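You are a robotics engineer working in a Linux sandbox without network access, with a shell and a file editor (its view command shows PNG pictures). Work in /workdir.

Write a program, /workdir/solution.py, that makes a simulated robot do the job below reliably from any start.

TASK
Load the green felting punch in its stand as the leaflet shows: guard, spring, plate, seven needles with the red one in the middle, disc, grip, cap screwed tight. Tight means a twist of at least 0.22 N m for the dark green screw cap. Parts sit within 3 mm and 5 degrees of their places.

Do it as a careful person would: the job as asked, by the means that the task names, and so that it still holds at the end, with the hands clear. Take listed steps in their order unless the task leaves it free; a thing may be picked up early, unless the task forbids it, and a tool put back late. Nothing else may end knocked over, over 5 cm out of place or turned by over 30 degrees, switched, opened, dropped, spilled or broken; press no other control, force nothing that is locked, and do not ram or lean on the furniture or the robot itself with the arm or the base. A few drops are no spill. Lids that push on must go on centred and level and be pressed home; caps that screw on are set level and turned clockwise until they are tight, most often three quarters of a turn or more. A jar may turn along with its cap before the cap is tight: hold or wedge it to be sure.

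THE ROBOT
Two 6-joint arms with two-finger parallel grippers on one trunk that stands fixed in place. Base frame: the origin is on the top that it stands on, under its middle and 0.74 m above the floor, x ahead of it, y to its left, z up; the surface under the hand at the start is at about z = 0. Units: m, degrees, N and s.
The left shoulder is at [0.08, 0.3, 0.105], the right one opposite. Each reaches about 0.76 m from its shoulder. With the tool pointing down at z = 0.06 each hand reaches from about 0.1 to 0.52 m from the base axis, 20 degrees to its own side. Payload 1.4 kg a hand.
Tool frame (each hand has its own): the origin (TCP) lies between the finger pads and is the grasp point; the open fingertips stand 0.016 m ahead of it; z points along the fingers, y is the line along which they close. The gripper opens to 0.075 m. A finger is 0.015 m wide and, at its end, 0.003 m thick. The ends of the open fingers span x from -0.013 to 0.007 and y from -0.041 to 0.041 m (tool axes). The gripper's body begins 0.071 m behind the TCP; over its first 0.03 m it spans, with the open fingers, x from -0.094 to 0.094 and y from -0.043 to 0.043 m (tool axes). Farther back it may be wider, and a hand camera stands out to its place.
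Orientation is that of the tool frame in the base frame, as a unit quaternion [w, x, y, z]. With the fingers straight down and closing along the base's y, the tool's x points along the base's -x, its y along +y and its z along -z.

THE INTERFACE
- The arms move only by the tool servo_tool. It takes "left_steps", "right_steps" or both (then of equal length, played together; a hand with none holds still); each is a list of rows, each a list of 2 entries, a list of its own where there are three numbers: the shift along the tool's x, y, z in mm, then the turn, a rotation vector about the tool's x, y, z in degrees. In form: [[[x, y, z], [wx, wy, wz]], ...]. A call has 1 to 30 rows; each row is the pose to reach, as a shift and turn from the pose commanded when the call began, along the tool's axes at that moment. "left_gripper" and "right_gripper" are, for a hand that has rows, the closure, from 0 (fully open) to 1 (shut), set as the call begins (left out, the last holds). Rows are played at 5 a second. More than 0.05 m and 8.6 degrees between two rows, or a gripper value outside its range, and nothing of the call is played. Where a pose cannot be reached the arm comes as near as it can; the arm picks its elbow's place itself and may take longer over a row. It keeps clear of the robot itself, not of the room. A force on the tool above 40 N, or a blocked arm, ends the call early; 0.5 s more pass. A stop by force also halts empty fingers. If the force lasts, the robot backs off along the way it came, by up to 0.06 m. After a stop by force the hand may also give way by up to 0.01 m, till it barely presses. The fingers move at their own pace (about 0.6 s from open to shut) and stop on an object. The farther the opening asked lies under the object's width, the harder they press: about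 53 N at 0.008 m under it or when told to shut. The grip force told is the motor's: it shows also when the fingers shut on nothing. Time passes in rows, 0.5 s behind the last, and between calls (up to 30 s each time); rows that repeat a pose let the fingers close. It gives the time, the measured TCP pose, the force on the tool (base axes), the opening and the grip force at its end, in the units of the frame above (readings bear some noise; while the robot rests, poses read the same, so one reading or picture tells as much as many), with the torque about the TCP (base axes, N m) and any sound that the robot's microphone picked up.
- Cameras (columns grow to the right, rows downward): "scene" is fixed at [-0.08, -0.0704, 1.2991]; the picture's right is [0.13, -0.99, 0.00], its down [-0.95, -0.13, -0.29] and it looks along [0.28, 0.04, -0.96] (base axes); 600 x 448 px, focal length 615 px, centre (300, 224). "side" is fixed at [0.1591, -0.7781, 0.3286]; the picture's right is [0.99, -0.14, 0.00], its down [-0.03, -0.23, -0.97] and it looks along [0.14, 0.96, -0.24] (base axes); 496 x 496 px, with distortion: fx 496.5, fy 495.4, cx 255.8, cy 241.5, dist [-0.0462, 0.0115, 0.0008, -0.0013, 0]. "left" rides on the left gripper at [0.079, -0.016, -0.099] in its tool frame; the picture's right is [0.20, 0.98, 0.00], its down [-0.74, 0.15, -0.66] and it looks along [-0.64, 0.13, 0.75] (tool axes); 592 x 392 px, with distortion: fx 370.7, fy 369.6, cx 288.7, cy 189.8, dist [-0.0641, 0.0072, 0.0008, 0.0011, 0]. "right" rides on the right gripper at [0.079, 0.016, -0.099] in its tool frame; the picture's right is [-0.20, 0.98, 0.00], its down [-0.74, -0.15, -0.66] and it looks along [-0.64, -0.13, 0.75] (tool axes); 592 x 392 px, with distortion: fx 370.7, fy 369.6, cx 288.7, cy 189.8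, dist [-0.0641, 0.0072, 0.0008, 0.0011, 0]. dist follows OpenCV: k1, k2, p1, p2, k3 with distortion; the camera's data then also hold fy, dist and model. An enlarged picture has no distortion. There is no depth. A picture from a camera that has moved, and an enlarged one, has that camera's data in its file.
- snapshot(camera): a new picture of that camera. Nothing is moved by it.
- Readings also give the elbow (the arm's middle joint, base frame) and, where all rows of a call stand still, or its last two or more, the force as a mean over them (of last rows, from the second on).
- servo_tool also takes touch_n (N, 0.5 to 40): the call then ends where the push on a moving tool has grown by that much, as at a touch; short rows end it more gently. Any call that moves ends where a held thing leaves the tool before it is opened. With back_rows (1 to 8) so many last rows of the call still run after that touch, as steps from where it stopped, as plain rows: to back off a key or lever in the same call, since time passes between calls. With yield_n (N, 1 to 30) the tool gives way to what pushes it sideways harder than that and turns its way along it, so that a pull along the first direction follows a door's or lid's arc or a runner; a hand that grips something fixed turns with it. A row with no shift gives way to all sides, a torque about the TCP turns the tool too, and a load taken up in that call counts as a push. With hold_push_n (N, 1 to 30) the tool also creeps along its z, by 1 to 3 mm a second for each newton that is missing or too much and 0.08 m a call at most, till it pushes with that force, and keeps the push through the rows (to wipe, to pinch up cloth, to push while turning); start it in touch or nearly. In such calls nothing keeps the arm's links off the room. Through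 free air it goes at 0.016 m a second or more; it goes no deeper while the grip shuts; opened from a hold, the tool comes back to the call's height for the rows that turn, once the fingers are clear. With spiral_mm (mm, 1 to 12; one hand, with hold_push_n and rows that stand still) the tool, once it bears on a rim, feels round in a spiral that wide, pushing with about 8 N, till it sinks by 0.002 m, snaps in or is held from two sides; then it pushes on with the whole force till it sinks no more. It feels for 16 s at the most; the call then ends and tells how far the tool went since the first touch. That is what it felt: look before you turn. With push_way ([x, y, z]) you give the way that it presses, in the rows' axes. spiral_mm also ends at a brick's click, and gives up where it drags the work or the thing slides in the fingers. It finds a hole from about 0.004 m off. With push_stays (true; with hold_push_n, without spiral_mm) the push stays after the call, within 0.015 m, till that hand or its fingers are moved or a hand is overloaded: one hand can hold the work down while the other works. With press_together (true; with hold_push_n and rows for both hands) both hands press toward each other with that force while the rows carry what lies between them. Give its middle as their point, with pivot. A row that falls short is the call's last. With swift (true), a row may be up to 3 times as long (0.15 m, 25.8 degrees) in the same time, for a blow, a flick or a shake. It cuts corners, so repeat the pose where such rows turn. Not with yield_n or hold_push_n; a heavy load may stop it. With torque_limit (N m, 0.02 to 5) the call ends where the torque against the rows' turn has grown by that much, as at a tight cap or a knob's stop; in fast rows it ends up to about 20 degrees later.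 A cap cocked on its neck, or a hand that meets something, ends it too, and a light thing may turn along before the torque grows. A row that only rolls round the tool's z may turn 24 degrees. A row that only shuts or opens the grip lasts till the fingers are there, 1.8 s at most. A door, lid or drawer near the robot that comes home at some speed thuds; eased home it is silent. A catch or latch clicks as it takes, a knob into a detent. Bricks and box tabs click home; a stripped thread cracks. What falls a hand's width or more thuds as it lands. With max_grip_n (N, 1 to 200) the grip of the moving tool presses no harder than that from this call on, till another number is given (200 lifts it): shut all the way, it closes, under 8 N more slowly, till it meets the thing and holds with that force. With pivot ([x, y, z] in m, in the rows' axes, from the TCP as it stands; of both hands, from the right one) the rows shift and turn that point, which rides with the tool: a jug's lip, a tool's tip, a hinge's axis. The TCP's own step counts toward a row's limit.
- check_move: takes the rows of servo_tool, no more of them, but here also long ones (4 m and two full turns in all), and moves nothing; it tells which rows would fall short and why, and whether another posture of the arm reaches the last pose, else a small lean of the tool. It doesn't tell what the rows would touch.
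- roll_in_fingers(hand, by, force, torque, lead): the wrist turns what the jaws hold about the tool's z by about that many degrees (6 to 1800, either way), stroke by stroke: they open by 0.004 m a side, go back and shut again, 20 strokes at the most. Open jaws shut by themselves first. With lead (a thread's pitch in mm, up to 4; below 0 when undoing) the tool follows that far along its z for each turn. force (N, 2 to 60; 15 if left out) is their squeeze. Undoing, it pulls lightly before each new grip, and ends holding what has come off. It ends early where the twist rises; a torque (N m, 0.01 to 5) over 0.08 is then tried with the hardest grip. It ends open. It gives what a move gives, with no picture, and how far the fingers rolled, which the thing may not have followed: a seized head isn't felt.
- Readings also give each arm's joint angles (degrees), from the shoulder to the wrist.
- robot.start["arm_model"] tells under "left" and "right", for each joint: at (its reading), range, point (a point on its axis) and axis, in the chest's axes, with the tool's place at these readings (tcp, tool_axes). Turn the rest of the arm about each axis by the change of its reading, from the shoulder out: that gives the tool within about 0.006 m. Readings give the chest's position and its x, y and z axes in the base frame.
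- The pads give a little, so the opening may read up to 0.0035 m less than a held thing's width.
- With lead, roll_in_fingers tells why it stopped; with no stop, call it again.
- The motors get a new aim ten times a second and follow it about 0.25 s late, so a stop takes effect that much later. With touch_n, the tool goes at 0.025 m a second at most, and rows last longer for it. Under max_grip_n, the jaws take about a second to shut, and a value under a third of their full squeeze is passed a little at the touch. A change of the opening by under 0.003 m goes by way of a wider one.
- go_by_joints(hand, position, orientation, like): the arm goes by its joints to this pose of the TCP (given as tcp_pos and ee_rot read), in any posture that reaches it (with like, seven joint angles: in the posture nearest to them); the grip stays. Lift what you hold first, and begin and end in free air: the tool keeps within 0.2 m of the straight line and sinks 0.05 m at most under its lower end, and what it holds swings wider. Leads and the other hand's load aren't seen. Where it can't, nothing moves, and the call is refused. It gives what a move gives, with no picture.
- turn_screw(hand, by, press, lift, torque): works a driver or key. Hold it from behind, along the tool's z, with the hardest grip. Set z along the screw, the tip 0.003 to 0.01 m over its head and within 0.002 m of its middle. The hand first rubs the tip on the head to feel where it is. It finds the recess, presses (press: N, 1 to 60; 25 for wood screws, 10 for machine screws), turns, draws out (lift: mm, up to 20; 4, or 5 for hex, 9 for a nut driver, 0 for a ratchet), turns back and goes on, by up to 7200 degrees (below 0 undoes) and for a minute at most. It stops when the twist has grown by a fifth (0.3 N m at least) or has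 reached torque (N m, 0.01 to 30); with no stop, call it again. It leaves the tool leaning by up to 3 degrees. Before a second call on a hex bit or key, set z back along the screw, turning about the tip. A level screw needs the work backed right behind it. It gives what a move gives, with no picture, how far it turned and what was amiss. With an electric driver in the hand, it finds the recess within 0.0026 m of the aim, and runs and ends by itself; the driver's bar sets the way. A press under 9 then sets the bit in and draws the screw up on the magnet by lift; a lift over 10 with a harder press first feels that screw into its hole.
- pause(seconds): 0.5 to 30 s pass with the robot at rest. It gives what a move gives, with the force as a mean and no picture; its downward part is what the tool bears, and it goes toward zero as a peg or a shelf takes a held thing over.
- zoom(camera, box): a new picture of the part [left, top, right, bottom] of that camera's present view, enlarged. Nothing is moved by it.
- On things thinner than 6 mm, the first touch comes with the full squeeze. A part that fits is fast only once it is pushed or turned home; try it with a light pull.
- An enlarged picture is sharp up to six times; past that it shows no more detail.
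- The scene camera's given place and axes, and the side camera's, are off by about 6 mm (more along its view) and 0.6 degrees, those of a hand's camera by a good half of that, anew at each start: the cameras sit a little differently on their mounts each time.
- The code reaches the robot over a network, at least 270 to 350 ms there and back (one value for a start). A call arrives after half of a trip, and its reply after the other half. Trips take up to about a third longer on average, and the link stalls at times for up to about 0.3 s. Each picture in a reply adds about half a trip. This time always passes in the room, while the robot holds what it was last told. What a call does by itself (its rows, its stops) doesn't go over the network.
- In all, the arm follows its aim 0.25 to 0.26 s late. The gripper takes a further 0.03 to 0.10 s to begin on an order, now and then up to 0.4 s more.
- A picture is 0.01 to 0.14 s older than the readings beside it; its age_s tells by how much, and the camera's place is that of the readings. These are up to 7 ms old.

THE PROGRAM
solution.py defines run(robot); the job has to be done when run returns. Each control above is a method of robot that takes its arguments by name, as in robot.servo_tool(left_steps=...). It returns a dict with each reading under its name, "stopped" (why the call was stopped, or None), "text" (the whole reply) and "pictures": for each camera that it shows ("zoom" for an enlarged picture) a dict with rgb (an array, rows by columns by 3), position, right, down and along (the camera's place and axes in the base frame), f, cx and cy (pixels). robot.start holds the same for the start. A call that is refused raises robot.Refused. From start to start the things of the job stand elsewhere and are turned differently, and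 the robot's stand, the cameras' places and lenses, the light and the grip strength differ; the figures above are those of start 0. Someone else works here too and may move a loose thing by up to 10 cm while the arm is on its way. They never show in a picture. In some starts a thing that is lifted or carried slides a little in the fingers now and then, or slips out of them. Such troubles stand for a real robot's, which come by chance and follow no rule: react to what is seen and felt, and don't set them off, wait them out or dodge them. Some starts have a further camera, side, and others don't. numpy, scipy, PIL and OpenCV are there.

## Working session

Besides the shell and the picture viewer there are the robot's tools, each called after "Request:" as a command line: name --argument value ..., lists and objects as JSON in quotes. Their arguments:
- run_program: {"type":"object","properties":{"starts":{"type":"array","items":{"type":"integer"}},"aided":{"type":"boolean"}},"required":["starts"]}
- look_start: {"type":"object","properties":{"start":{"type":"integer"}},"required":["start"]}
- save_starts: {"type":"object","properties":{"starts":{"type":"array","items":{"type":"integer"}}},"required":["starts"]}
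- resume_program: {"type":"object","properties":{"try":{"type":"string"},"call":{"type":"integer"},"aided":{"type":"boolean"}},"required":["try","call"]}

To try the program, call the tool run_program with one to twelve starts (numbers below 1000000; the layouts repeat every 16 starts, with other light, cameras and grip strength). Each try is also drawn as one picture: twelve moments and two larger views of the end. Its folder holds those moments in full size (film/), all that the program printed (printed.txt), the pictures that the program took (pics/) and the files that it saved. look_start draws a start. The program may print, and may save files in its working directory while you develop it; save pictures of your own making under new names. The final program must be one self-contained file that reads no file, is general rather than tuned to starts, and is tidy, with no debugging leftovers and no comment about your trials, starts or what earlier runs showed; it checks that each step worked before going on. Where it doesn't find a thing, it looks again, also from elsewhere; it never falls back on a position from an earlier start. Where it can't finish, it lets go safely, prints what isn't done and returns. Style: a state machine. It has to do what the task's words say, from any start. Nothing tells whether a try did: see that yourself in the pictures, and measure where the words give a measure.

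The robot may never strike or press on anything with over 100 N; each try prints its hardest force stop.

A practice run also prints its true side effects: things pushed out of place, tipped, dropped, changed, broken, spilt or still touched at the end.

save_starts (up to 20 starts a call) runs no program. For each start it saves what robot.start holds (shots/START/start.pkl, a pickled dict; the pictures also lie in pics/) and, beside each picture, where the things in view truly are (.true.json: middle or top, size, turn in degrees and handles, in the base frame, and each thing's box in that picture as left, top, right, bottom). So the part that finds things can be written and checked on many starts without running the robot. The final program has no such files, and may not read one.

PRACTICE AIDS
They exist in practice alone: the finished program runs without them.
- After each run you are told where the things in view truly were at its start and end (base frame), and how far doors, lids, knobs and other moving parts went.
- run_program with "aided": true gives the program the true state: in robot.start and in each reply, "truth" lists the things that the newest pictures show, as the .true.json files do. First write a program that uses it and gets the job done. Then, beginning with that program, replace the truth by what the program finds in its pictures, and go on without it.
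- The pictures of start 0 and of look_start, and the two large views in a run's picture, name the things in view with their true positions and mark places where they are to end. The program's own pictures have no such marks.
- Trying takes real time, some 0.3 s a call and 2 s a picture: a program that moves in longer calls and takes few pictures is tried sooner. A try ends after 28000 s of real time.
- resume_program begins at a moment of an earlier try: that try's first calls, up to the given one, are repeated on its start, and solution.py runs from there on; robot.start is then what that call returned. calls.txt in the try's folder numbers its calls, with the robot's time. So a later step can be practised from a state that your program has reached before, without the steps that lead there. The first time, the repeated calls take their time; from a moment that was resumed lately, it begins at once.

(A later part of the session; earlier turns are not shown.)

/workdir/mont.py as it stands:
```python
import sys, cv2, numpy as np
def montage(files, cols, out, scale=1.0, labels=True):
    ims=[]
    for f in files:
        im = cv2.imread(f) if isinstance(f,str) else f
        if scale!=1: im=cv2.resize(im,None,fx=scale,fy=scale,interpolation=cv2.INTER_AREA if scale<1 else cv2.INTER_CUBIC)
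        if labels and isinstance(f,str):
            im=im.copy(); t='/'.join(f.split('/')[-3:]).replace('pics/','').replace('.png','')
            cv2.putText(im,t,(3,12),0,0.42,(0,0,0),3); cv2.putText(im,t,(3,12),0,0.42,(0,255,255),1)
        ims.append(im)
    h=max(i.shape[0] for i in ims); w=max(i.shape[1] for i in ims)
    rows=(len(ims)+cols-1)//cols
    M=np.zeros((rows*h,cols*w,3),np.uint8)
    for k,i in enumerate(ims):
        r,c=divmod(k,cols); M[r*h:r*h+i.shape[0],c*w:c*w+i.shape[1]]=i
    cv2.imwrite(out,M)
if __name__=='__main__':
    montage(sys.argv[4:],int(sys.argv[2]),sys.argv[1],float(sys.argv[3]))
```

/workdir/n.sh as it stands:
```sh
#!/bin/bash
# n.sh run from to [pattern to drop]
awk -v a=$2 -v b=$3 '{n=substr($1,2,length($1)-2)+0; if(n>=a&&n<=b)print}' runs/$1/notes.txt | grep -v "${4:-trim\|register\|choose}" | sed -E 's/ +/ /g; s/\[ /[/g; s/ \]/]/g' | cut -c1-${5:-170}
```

```bash
cd /workdir && ./n.sh 031_start95 0 999 'trim\|rack left' 170; python3 mont.py v/m.jpg 4 0.5 runs/031_start95/dbg/*_h_*
```

```text
[396] STATE draw needle 4 t 0
[396] grasp plan needle 4 2.97 left (10, 25, 0)
[406] BEFORE 28 0 -3 [0.04 1.13 -0.5] -0.2 [360. 92. 23. -71. 0.] [-24. 3. 8.]
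[409] shut [360. 91. 23. -71. 0.] [2. 3. 8.] 0.6 [0.4 1. -0.6]
[414] BEFORE test 28 0 -3 [0.04 0.8 -0.5] -0.0 [360. 91. 23. -71. 0.] [0. 3. 8.]
[418] TEST 28 0 -3 JAM [-4. 5. 3. 2. 2.] [8. 4. 12.]
[425] BEFORE 28 0 -5 [0.06 1.2 -0.5] -0.0 [356. 93. 23. -69. 0.] [6. 3. 8.]
[428] shut [357. 89. 23. -69. 0.] [6. 3. 8.] 0.6 [-1.2 0.5 0.1]
[433] BEFORE test 28 0 -5 [0.11 1.32 -0.75] -0.2 [357. 89. 23. -69. 0.] [4. 3. 8.]
[438] TEST 28 0 -5 JAM [-4. 4. 3. 1. 1.] [8. 4. 12.]
[445] BEFORE 20 4 0 [0.04 1.4 -0.5] 0.0 [354. 91. 23. -68. 0.] [6. 3. 8.]
[448] shut [359. 88. 25. -71. 2.] [3. 2. 11.] 1.1 [-0.1 0.9 1.]
[453] BEFORE test 20 4 0 [0.02 0.53 -0.5] -0.2 [358. 88. 23. -71. 0.] [2. 3. 8.]
[457] TEST 20 4 0 JAM [-4. 5. 3. 1. 1.] [10. 4. 11.]
[464] BEFORE 20 -4 0 [0.01 0.3 -0.25] 0.0 [354. 92. 23. -69. 0.] [9. 3. 8.]
[468] shut [357. 94. 25. -67. 1.] [12. 3. 10.] 1.1 [2. -1.1 2.7]
[473] BEFORE test 20 -4 0 [0.07 1. -0.75] 0.0 [357. 94. 23. -67. 0.] [10. 3. 8.]
[477] TEST 20 -4 0 JAM [-5. 4. 3. 2. 2.] [11. 4. 12.]
[484] BEFORE 28 -4 -4 [0.07 1.4 -0.75] 0.0 [353. 96. 23. -65. 0.] [9. 3. 8.]
[489] shut [357. 96. 26. -63. 2.] [12. 3. 11.] 0.6 [0.1 -0.3 3.6]
[494] BEFORE test 28 -4 -4 [0.13 1.59 -0.75] -0.0 [357. 96. 23. -63. 0.] [11. 3. 8.]
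[498] TEST 28 -4 -4 JAM [-5. 5. 4. 1. 2.] [13. 4. 13.]
[505] BEFORE 28 4 -4 [0.05 1.5 -0.75] -0.0 [355. 97. 23. -62. 0.] [11. 3. 8.]
[508] shut [361. 90. 25. -65. 2.] [9. 2. 11.] 0.6 [0.2 0.7 2.4]
[513] BEFORE test 28 4 -4 [0.04 0.53 -0.75] -0.2 [361. 90. 23. -65. 0.] [7. 3. 8.]
[518] TEST 28 4 -4 JAM [-5. 5. 4. 2. 2.] [15. 4. 13.]
[525] BEFORE 20 7 0 [0.04 1.1 -0.75] -0.0 [359. 92. 23. -63. 0.] [12. 3. 8.]
[528] shut [365. 89. 28. -66. 3.] [6. 3. 15.] 1.1 [-1.4 2.2 2.1]
[533] BEFORE test 20 7 0 [0.02 0.53 -0.75] -0.2 [365. 89. 23. -66. 0.] [5. 3. 8.]
[538] TEST 20 7 0 JAM [-4. 4. 4. 1. 2.] [14. 3. 13.]
[545] BEFORE 20 -7 0 [0.01 0.6 -0.75] -0.0 [364. 92. 23. -66. 0.] [12. 3. 8.]
[548] shut [368. 96. 29. -64. 3.] [20. 4. 12.] 1.1 [-0.4 0.1 3.8]
[553] BEFORE test 20 -7 0 [0.03 0.53 -0.75] -0.2 [367. 95. 23. -64. 0.] [17. 3. 8.]
[558] TEST 20 -7 0 JAM [-5. 5. 4. 0. 2.] [15. 4. 13.]
[560] real 315.58 cpu 7.13
```

```bash
cd /workdir && ls && cat mk.sh final.sh && wc src/*.py
```

```text
BODY.pkl
BODYF.pkl
JAM.pkl
O.pkl
P.pkl
PL.pkl
Q2.pkl
RK.pkl
RL.pkl
S.pkl
SC.pkl
__pycache__
a1.py
a10.py
a11.py
a12.py
a13.py
a14.py
a15.py
a16.py
a17.py
a18.py
a19.py
a2.py
a3.py
a4.py
a5.py
a6.py
a7.py
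a8.py
a9.py
an_bite.py
an_body.py
an_body2.py
an_ch.py
an_disc.py
an_jam.py
an_off.py
an_pl.py
an_press.py
an_pulse.py
an_pulse2.py
an_q.py
an_q2.py
an_reach.py
an_reg.py
an_scan.py
an_scan2.py
an_scan3.py
an_sl.py
an_sl2.py
an_slide.py
an_tilt.py
an_trueslide.py
an_wrap.py
dims.py
disc_rows.pkl
ed.py
exp
fake.py
final.sh
fk.sh
lib.py
mk.sh
mkpl.py
mont.py
n.sh
old
pics
runs
s1.py
s2.py
s3.py
s4.py
s5.py
s6.py
s7.py
s8.py
s9.py
scan.pkl
shots
solution.py
src
start0
t.py
t1.py
t10.py
t11.py
t2.out
t2.py
t3.py
t4.py
t5.py
t6.py
t7.py
t8.py
t9.py
tm.py
tr.sh
tt.py
v
#!/bin/bash
cat src/kin.py src/vis.py src/shapes.py src/arm.py src/scene.py src/job.py "$@" src/dev.py > solution.py && python3 -m py_compile solution.py
#!/bin/bash
cat src/head.py src/kin.py src/vis.py src/shapes.py src/arm.py src/scene.py src/job.py | grep -v '  #dev$' > ${1:-solution.py} && python3 -m py_compile ${1:-solution.py} && ! grep -n 'note(\|show(\|record(\|DEV\|#dev' ${1:-solution.py}
   375   2566  20560 src/arm.py
    64    473   4237 src/dev.py
     7     67    348 src/head.py
   877   5798  49139 src/job.py
   156    650   5500 src/kin.py
   134    929   7064 src/scene.py
   102    754   5376 src/shapes.py
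   374   2327  18016 src/vis.py
  2089  13564 110240 total
```

```bash
cd /workdir && sed -n 1,420p src/job.py
```

```text
@dataclass(frozen=True)
class Part:
    """A part of the punch. Heights are those of its foot above the table."""

    name: str
    shape: object
    width: float    # between the jaws
    bite: float     # how far the fingertips reach below its top
    stages: tuple   # heights on its way in, each with how well it has to be centred there, if it is in sight
    seat: float     # where it rests when it is home
    period: float = 0    # the turn after which it looks the same again, if it is not simply round
    hole: int = 0      # its place among the plate's holes
    inside: bool = False    # whether it is held by spreading the fingers in it

    def loose(self, play):
        """The opening at which the jaws stand off it by so much in all."""
        return max(self.width - play, 0) if self.inside else self.width + play

    def fills(self, opening):
        """Whether jaws that press with this opening hold it."""
        low, high = (-6, SPREAD - 0.7) if self.inside else (-4, 2)
        return max(self.width + low, 0.35) < opening < self.width + high

    @property
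    def mouth(self):
        return self.stages[0][0]


NEEDLE_STAGES = ((104, 0.9), (91, 1.2), (70, 1.5))
PARTS = {part.name: part for part in (
    Part("guard", GUARD, 14.5, 7.0, ((96, 1.0), (62, 0.6), (48, None)), 20, inside=True),
    Part("spring", SPRING, 32.6, 8.0, ((96, 0.8), (78, 0.9)), 55, period=360),
    Part("plate", PLATE, 39.2, 10.0, ((96, 0.6), (80.5, 1.0)), 80, period=60),
    Part("red needle", NEEDLE, 2.0, 9.0, NEEDLE_STAGES, 23),
    *(Part(f"needle {hole}", NEEDLE, 2.0, 9.0, NEEDLE_STAGES, 23, hole=hole) for hole in range(1, 7)),
    Part("disc", DISC, 32.8, 8.0, ((108.5, 0.45), (102.5, 0.6)), 102),
    Part("grip", GRIP, 50.4, 13.0, ((120, 1.0), (96, 0.5), (84, 1.0), (61, 1.2)), 60),
    Part("cap", CAP, 49.0, 24.0, ((121, 1.2), (108, 0.8), (96, 0.7), (89, 1.0)), 89, period=22.5))}
FINGERTIP = np.array([[5.0, 0.0, 16.7], [-5.8, 0.0, 16.1]])
SLANTS = [(lean, 0) for lean in range(5, 46, 5)]
AWKWARD_SLANTS = list(itertools.product(range(-40, 0, 5), range(-12, 13, 6)))
CRUISE = 58.0
FOLDED = 141.0
CAP_BITE = 24.0
PITCH = 3.0
TRIAL_LIFT = 16.0
NEEDLE_LIFT = 88.0
PRESS_DEPTH = 20.0
SPREAD = 5.0
SQUEEZE = 25.0
TIGHT = 0.48
CAP_HOME = 80.0
FREE_TURN = 960.0
RETRIES = 5


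def grasp_pose(top, bite, heading, lean, roll=0):
    """The tool pose whose fingertips reach by bite below the top of an upright part, centred on its axis."""
    axes = hand_axes(heading, lean)
    patch = FINGERTIP.mean(0) - np.array([0.17, 0, 0.47]) * bite
    T = pose(axes, np.r_[(top - axes @ patch)[:2], top[2] - bite - (FINGERTIP @ axes[2]).min()])
    return moved(T, np.r_[0, 0, 0, np.cross(axes[:, 1], UP) * np.radians(roll)], top - UP * bite) if roll else T


def drawn_up(T, height):
    """A tool pose lifted by a height in the plane of its jaws."""
    way = UP - T[:3, 1] * T[2, 1]
    return shifted(T, way / way[2] * height)


def balls_round(shape, T):
    count = int(shape.high / max(2 * shape.radius, 10)) + 1
    centres = line((0, 0, 0), (0, 0, shape.high), count)[0]
    return np.c_[apply(T, centres), np.full(count, np.hypot(shape.radius, shape.high / count / 2))]


class Job:
    """The state machine. Each state is a method that returns the name of the next."""

    def __init__(self, robot):
        self.rig = Rig(robot)
        self.state = "prepare"
        self.places = {}
        self.fitted = {}
        self.bare = None
        self.needles = dict.fromkeys(range(len(SLOTS)))
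        self.rack_read = False
        self.tried = collections.defaultdict(list)
        self.rack_levels = collections.defaultdict(list)
        self.arm = self.held = self.turn = self.slot = self.caught = self.stroke = None
        self.troubles = collections.Counter()
        self.offered = self.released = False
        self.turned = 0.0
        self.tight = False

    @property
    def part(self):
        return next((part for part in PARTS.values() if part.name not in self.fitted), None)

    @property
    def source(self):
        """The thing on the table that is needed next."""
        if "barrel" not in self.places:
            return "barrel"
        return "rack" if self.part.shape is NEEDLE else self.part.name

    @property
    def hopeless(self):
        return self.troubles[len(self.fitted)] > RETRIES

    @property
    def swerve(self):
        """By how much to vary a camera's bearing, so that a new try does not repeat the last."""
        return (0, 20, -20)[self.troubles[len(self.fitted)] % 3]

    def blocks(self, without=None):
        """The obstacles on the table."""
        mast = upright(np.mean([arm.errors[6:9] for arm in self.rig.arms], 0) * [1, 1, 0])
        blocks = [Block(mast, (0, 0), 48, 45), Block(mast, (0, 0), 38, 115),
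                  Block(shifted(mast, [-70, 0, 0]), (65, 0), 26, 900)]
        if without is None:
            blocks.append(Block(np.eye(4), (2000, 2000), 0, CRUISE - 20))
        for name, T in self.places.items():
            if name == "barrel":
                blocks += [Block(T, (41, 61), 0, 12), Block(T, (37, 44), 0, 56)]
                blocks += [Block(T, (0, 0), 26, self.stack().high)] if without != name else []
            elif name == "rack":
                blocks += [Block(T, (26, 112), 0, 8), Block(T, (16, 110), 0, 46)]
                blocks += [Block(T, (2, 90), 3, 88)] if without != name else []
            elif name == "leaflet":
                blocks.append(Block(T @ pose(rot([0, 0.42, 0]), [0, 0, 0]) @ upright([30, 0, 0]), (30, 212), 0, 300))
            elif name != without:
                blocks.append(Block(T, (0, 0), PARTS[name].shape.radius, PARTS[name].shape.high))
        return blocks

    def stack(self):
        """What shows of the stand and the punch, in the barrel's frame."""
        shown = {"plate": PLATE, "disc": DISC, "grip": GRIP, "cap": PLAIN_CAP}
        parts = [(shown[name], T) for name, T in self.fitted.items() if name in shown]
        return Group([(STAND, np.eye(4)), (BARREL, np.eye(4)), *parts])

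    def screens(self, without):
        """The shapes that may hide a thing from a camera, with their poses."""
        shapes = {"barrel": self.stack(), "rack": RACK, "cap": CAP, "plate": PLATE}
        return [*((Jaws(arm.opening), arm.tool()) for arm in self.rig.arms),
                *((shapes[name], T) for name, T in self.places.items() if name in shapes and name != without)]

    def park(self):
        for arm in self.rig.arms:
            self.rig.travel(arm, arm.rest, self.blocks())

    def prepare(self):
        """Place each hand's camera on its hand by the sight of the open fingers."""
        for arm in self.rig.arms:
            view = self.rig.look(arm, arm.tool()[:3, 3], 40)
            view.T = arm.told_mount
            T, support = find(view, Jaws(arm.opening), np.eye(4), tilt=0.35, spin=0.35, span=12, depths=range(-9, 10, 3))
            note("mount", arm.side, T[:3, 3], support); show("mount", [view], [(Jaws(arm.opening), T)])  #dev
            arm.mount = inv(T) @ arm.told_mount
            self.rig.travel(arm, arm.rest, [Block(np.eye(4), (2000, 2000), 0, 90)])
        return "survey"

    def vacant(self, point):
        """Whether nothing that is known stands at a point of the table."""
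        balls = np.array([[*point, 0.0]])
        behind = "leaflet" in self.places and oblong(*apply(inv(self.places["leaflet"]), point)[:2] - [300, 0], (300, 260))
        return (not behind and all(block.clearance(balls) > 8 for block in self.blocks("table"))
                and all(np.linalg.norm(point[:2] - arm.kin.base) > 60 for arm in self.rig.arms))

    def spot(self, overview, tiles, close_up):
        """Note the places of the things not yet placed that one camera's views show."""
        for name in ("leaflet", "barrel", "rack", "grip", "cap", "plate", "disc", "guard", "spring"):
            if name in self.places or name in self.fitted:
                continue
            if name == "leaflet":
                T = find_leaflet(overview)
            elif name == "rack":
                T = find_rack(overview)
                T = T if T is None else find_standing(close_up(T, 130), (RACK, RACK_FOOT), T, range(-6, 7, 2))
            else:
                T = find_round(name, tiles, self.vacant)
            if name == "barrel" and T is not None:
                T = find_standing(close_up(T, 90), (STAND, STAND_FOOT, BARREL), T, range(-90, 90, 4))
            if T is not None:
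                self.places[name] = T

    def survey(self):
        """Find the things on the table with the scene camera, the arms out of its way."""
        self.park()
        zoom = functools.partial(self.rig.zoom, "scene", camera_pose(self.rig.lenses["scene"]))
        self.places = {name: T for name, T in self.places.items() if name == "barrel"}
        self.rack_read = False
        tiles = [zoom([x, y, 0], 165) for x in (60, 330) for y in (-220, 30, 280)]
        overview = zoom([250, 30, 0], 450)
        self.spot(overview, tiles, lambda T, radius: zoom(apply(T, UP * 40), radius))
        self.bare = bare_spots(overview)
        return "calibrate" if "barrel" in self.places else "search"

    def search(self):
        """Look over the table with the hands' cameras for what the scene camera has not shown."""
        rig, wanted = self.rig, self.source
        blocks = [*self.blocks(), Block(np.eye(4), (2000, 2000), 0, 100)]
        for x, y in itertools.product((20, 180, 340), (-240, -80, 80, 240)):
            arm, target = rig.arms[y < 0], np.array([x, y, 0.0])
            with contextlib.suppress(Trouble):
                other = rig.other(arm)
                rig.travel(arm, rig.vantage(arm, [target], lambda b, e, d: abs(e - 68) / 10 + abs(d - 340) / 40,
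                                            blocks, rig.bulk(other, other.rest), extent=60), blocks)
                rig.grip(arm, 75)
                view = rig.look(arm, target, 1000)
                self.spot(view, [view], lambda T, radius: view)
                show("search", [view])  #dev
            if wanted in self.places:
                return "calibrate"
        raise Trouble(f"the {wanted} is nowhere to be seen")

    def calibrate(self):
        """Learn each arm's errors by looking at the barrel from several sides."""
        rig, barrel = self.rig, self.places["barrel"]
        target = apply(barrel, [0, 0, 78])
        for arm in (arm for arm in rig.arms if len(arm.sightings) < 4):
            radial = bearing(target[:2] - arm.kin.base)
            for swerve, slope, far in ((0, 44, 250), (0, 52, 170), (-35, 36, 190), (0, 28, 240), (35, 40, 180)):
                first = not arm.sightings
                q = rig.vantage(arm, [target], lambda b, e, d: abs(b - radial - swerve) / 20 + abs(e - slope) / 10 + abs(d - far) / 40,
                                self.blocks(), rig.bulk(rig.other(arm)), berth=40 if first else 18)
                rig.travel(arm, q, self.blocks())
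                view, T = rig.look(arm, target, 100 if first else 45), barrel
                if first:
                    T = find(view, BARREL, T, spin=10, span=80, tilts=(-6, 0, 6), spins=(-7, 0, 7), depths=range(-32, 33, 8))[0]
                T, support = find(view, BARREL, T, spin=10, span=20, tilts=(-3, 0, 3), spins=(-4, 0, 4), depths=range(-12, 13, 4))
                note("calibrate", arm.side, q, apply(T, [0, 0, 78]) - target, np.degrees(rotvec(T[:3, :3])), support); show("cal", [view], [(BARREL, T)])  #dev
                if support > 0.5:
                    arm.learn(T, barrel, 85, spin=1.0)
            note("errors", arm.side, arm.errors, arm.misfit(arm.errors)[10:].reshape(-1, 6).std(0))  #dev
            if len(arm.sightings) < 4:
                raise Trouble(f"the {arm.side} camera does not find the barrel")
            rig.travel(arm, arm.rest, self.blocks())
        return "choose"

    def choose(self):
        if self.part is None:
            return "tighten"
        if self.source not in self.places:
            return "search"
        if self.part.shape is not NEEDLE:
            return "pick"
        return "draw" if self.rack_read else "read_rack"

    def plan_place(self, arm, part, held):
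        """The room that a hand has at best with a held part over the barrel, and the part's turn that gives it."""
        rig, barrel = self.rig, self.places["barrel"]
        other, options = rig.other(arm), []
        bulk, blocks = rig.bulk(other, other.rest), self.blocks("barrel")
        straight = bearing(barrel[:2, 3] - arm.kin.base) - bearing(held[1, :2]) + 90 - bearing(barrel[:2, 0])
        turns = straight + np.sign(arm.kin.base[1]) * np.array([0, -15, 15, -30, 30, -45, 45])
        if part.shape is PLATE:
            turns = turns + wrap(30 - turns, 60)
        for rank, turn in enumerate(turns):
            postures = [arm.solve(barrel @ upright(self.aside(part) + UP * height, turn) @ inv(held))
                        for height in (part.mouth + 20, part.stages[-1][0])]
            room = min(15, *(min(rig.room(arm, q, blocks, part.loose(10), bulk), arm.kin.margin(q)) for q in postures))
            options.append((room - 0.5 * rank, turn))
            if room >= 15:
                break
        return max(options)

    def grasp_postures(self, arm, part, top, way, lift, leeway):
        """The postures that taking a part calls for: over it, at it, lifted, and off it to all sides by some leeway."""
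        grasp = grasp_pose(top, part.bite, *way)
        poses = [drawn_up(grasp, height) for height in (part.bite + max(20, CRUISE - top[2]), -3, lift)]
        return [arm.solve(T) for T in poses + [shifted(grasp, off) for off in circle(leeway, -5, 6)[0]]]

    def plan_grasp(self, part, top, lift, blocks, across, vetted):
        """The arm and the way (heading, lean, roll) to take a part: one that can also fit it, if there is any."""
        rig, options, best = self.rig, [], (np.inf, None, None)
        for arm, heading, slant in itertools.product(rig.arms, range(-180, 180, 10), SLANTS + AWKWARD_SLANTS):
            reach, (lean, roll) = top[:2] - arm.kin.base, slant
            cost = abs(lean - 20) / 5 if slant in SLANTS else np.inf if part.shape is NEEDLE else 14 + abs(roll) / 4
            cost += abs(wrap(heading - bearing(reach))) / 30 + max(np.linalg.norm(reach) - 330, 0) / 60
            cost += 0 if across is None else max(abs(wrap(heading - across, 180)) - 35, 0) / 10
            cost += sum(3 for side, (h, n, r) in self.tried[part.name]
                        if side == arm.side and abs(wrap(h - heading)) <= 20 and abs(n - lean) <= 5 and r == roll)
            options.append((cost, arm, (heading, *slant)))
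        for cost, arm, way in sorted(options, key=lambda option: option[0]):
            if cost >= best[0]:
                break
            T, other = grasp_pose(top, part.bite, *way), rig.other(arm)
            postures = [arm.solve(drawn_up(T, height)) for height in (0, lift)]
            margin = min(map(arm.kin.margin, postures))
            if margin < 4:
                continue
            room = min(rig.room(arm, q, blocks, part.loose(12), rig.bulk(other, other.rest)) for q in postures)
            sight = np.linspace([*(drawn_up(T, CRUISE - 10) @ arm.mount)[:3, 3], 0], [*top, 8], 12)
            cost += 0.1 * max(10 - room, 0) ** 2 + 0.02 * max(12 - margin, 0) ** 2
            cost += 2 * any(block.clearance(sight) < 0 for block in blocks) + 0.3 * max(postures[0][2] - FOLDED, 0)
            if room > 0 and cost < best[0] and way[1:] in SLANTS:
                room = self.plan_place(arm, part, inv(T) @ upright(top - UP * part.shape.high))[0] - 3
                cost += 0.03 * max(12 - room, 0) ** 2
            if room > 0 and cost < best[0] and vetted(arm, way):
                best = cost, arm, way
        note("grasp plan", part.name, best[0], best[1] and best[1].side, best[2])  #dev
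        return best[1:]

    def approach(self, part, top, lift, blocks, across=None):
        """Bring an open hand over a part, in another way if one was tried before. Returns the way to take it."""
        rig, near = self.rig, None

        def vetted(arm, way):
            postures = self.grasp_postures(arm, part, top, way, lift, leeway)
            return arm is not near or rig.allowed(arm, [*np.linspace(arm.q, postures[0], 9)[1:-1], *postures])

        for leeway in (8, 8, 8, 8, 5, 5, 2, 2):
            arm, way = self.plan_grasp(part, top, lift, blocks, across, vetted)
            if arm is None:
                continue
            self.tried[part.name].append((arm.side, way))
            postures, other = self.grasp_postures(arm, part, top, way, lift, leeway), rig.other(arm)
            if near or min(gap(rig.bulk(arm, q)[:-len(LIMBS) + 1], rig.bulk(other)) for q in postures[:3]) < 55:
                rig.travel(other, other.rest, self.blocks())
            rig.grip(arm, part.loose(12))
            self.arm = arm
            near = arm if rig.try_travel(arm, postures[0], self.blocks()) else None
            if near and vetted(arm, way):
                return way
        raise Trouble(f"no hand can take the {part.name}")

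    def take(self, part, T, way, lift):
        """Close the hand on a part that stands at T, and lift it."""
        rig, arm, shape = self.rig, self.arm, part.shape
        grasp = grasp_pose(apply(T, [0, 0, shape.high]), part.bite, *way)
        over = drawn_up(grasp, part.bite + 5)
        rig.line(arm, over, pace=6)
        rig.trim(arm, over, FINGERTIP[0], within=1.5)
        rig.line(arm, drawn_up(arm.tool(), (grasp - arm.tool())[2, 3]), pace=3, free=False)
        if (arm.tool() - grasp)[2, 3] > 4:
            raise Trouble(f"the fingers do not get down to the {part.name}")
        within, askew = (0.6, 1.0) if shape is NEEDLE else (1.0, 2.5)
        rig.trim(arm, grasp, FINGERTIP[0], within, turned=(askew, askew, 9))
        note("at grasp", (inv(grasp) @ arm.tool())[:3, 3], np.degrees(rotvec((inv(grasp) @ arm.tool())[:3, :3])))  #dev
        self.held = inv(arm.tool()) @ T
        self.held[1, 3] -= apply(self.held, UP * shape.high)[1]
        rig.grip(arm, part.width + SPREAD if part.inside else 0, force=SQUEEZE)
        note("gripped", arm.opening)  #dev
        if not part.fills(arm.opening):
            raise Trouble(f"the jaws have not got hold of the {part.name}")
        arm.load = balls_round(shape, self.held)
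        self.places.pop(part.name, None)
        rig.line(arm, drawn_up(arm.tool(), lift), pace=4 if shape is NEEDLE else 10)

    def pick(self):
        """Take a loose part from the table."""
        rig, part = self.rig, self.part
        shape, known = part.shape, self.places[part.name]
        way = self.approach(part, apply(known, [0, 0, shape.high]), CRUISE, self.blocks(part.name))
        arm, screens = self.arm, self.screens(part.name)
        view = rig.look(arm, apply(known, [0, 0, shape.high / 2]), 45)
        spins = np.arange(12) * part.period / 12 if part.period else (0,)
        T, support = find(view, shape, known, screens, tilt=0.5, spin=0.01 + part.period, span=25,
                          depths=range(-15, 16, 5), spins=spins, keep=5)
        note("seen", part.name, (T - known)[:3, 3], tilt_of(T), support); show("see " + part.name, [view], [(shape, T)], screens)  #dev
        if support < 0.42:
            raise Trouble(f"the {part.name} is not where it was")
        if support > 0.55 and shape is not SPRING:
            in_hand = inv(arm.tool()) @ T
            arm.learn(T, pose(levelled(T), known[:3, 3]), shape.high, doubt=3.0)
            T = arm.tool() @ in_hand
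            foot = T[:3, 3]
        else:
            foot = standing(view, T, shape.high)[:3, 3]
        self.take(part, pose(levelled(T), foot), way, CRUISE)
        return "carry" if way[1:] in SLANTS else "set_down"

    def set_down(self):
        """Stand the held part on a free spot, from where it can be taken in a better way."""
        rig, arm, part, blocks, options = self.rig, self.arm, self.part, self.blocks("table"), []
        for (x, y), swerve in itertools.product(self.bare, range(-75, 76, 25)):
            reach = [x, y] - arm.kin.base
            if 170 < np.linalg.norm(reach) < 330 and x > 60 and abs(y) < 300:
                T = upright([x, y, 2], bearing(reach) + swerve + 90 - bearing(self.held[1, :2])) @ inv(self.held)
                space = min(block.clearance(np.array([[x, y, 0, part.shape.radius]])) for block in blocks)
                if space > 20 and arm.kin.margin(arm.solve(raised(T, CRUISE))) > 5:
                    room = rig.room(arm, arm.solve(T), blocks, part.loose(12))
                    options.append((min(room, space / 2, 20) - abs(swerve) / 30, T, [x, y, 0]))
        if not options:
            raise Trouble(f"there is no free spot for the {part.name}")
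        _, T, spot = max(options, key=lambda option: option[0])
        self.offered = False
        note("set down", spot)  #dev
        rig.travel(arm, arm.solve(raised(T, CRUISE)), self.blocks())
        rig.line(arm, T, pace=5, free=False)
        self.let_go(CRUISE + part.shape.high)
        if part.shape is NEEDLE:
            return "clear"
        self.places[part.name] = upright(spot)
        self.tried.pop(part.name)
        return "clear" if self.hopeless else "pick"

    def let_go(self, height):
        """Free the part from the jaws and lift the fingertips to a height."""
        rig, arm = self.rig, self.arm
        rig.grip(arm, self.part.loose(8))
        arm.load = arm.load[:0]
        rig.line(arm, drawn_up(arm.tool(), height - apply(arm.tool(), FINGERTIP)[:, 2].min()), pace=8)

    def rack_view(self, arm, point, radius):
        """A view of a point of the rack, and the rack's pose in it."""
        view, screens = self.rig.look(arm, apply(self.places["rack"], point), radius), self.screens("rack")
        slots = [(NEEDLE if k in self.needles else EMPTY_SLOT, upright(slot)) for k, slot in enumerate(SLOTS)]
        shape = Group([(RACK, np.eye(4)), *slots])
        T, support = find(view, shape, self.places["rack"], screens, tilt=0.02, spin=5, span=14, depths=(-5, 0, 5),
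                          spins=range(-8, 9, 2))
        support = loose_support(view, shape, T, screens, support)
        note("rack", arm.side, (T - self.places["rack"])[:3, 3], apart(T, self.places["rack"])[1], tilt_of(T), support); show("rack", [view], [(shape, T)], self.screens("rack"))  #dev
        if support < 0.38:
            raise Trouble("the rack is not where it was")
        return view, T
```

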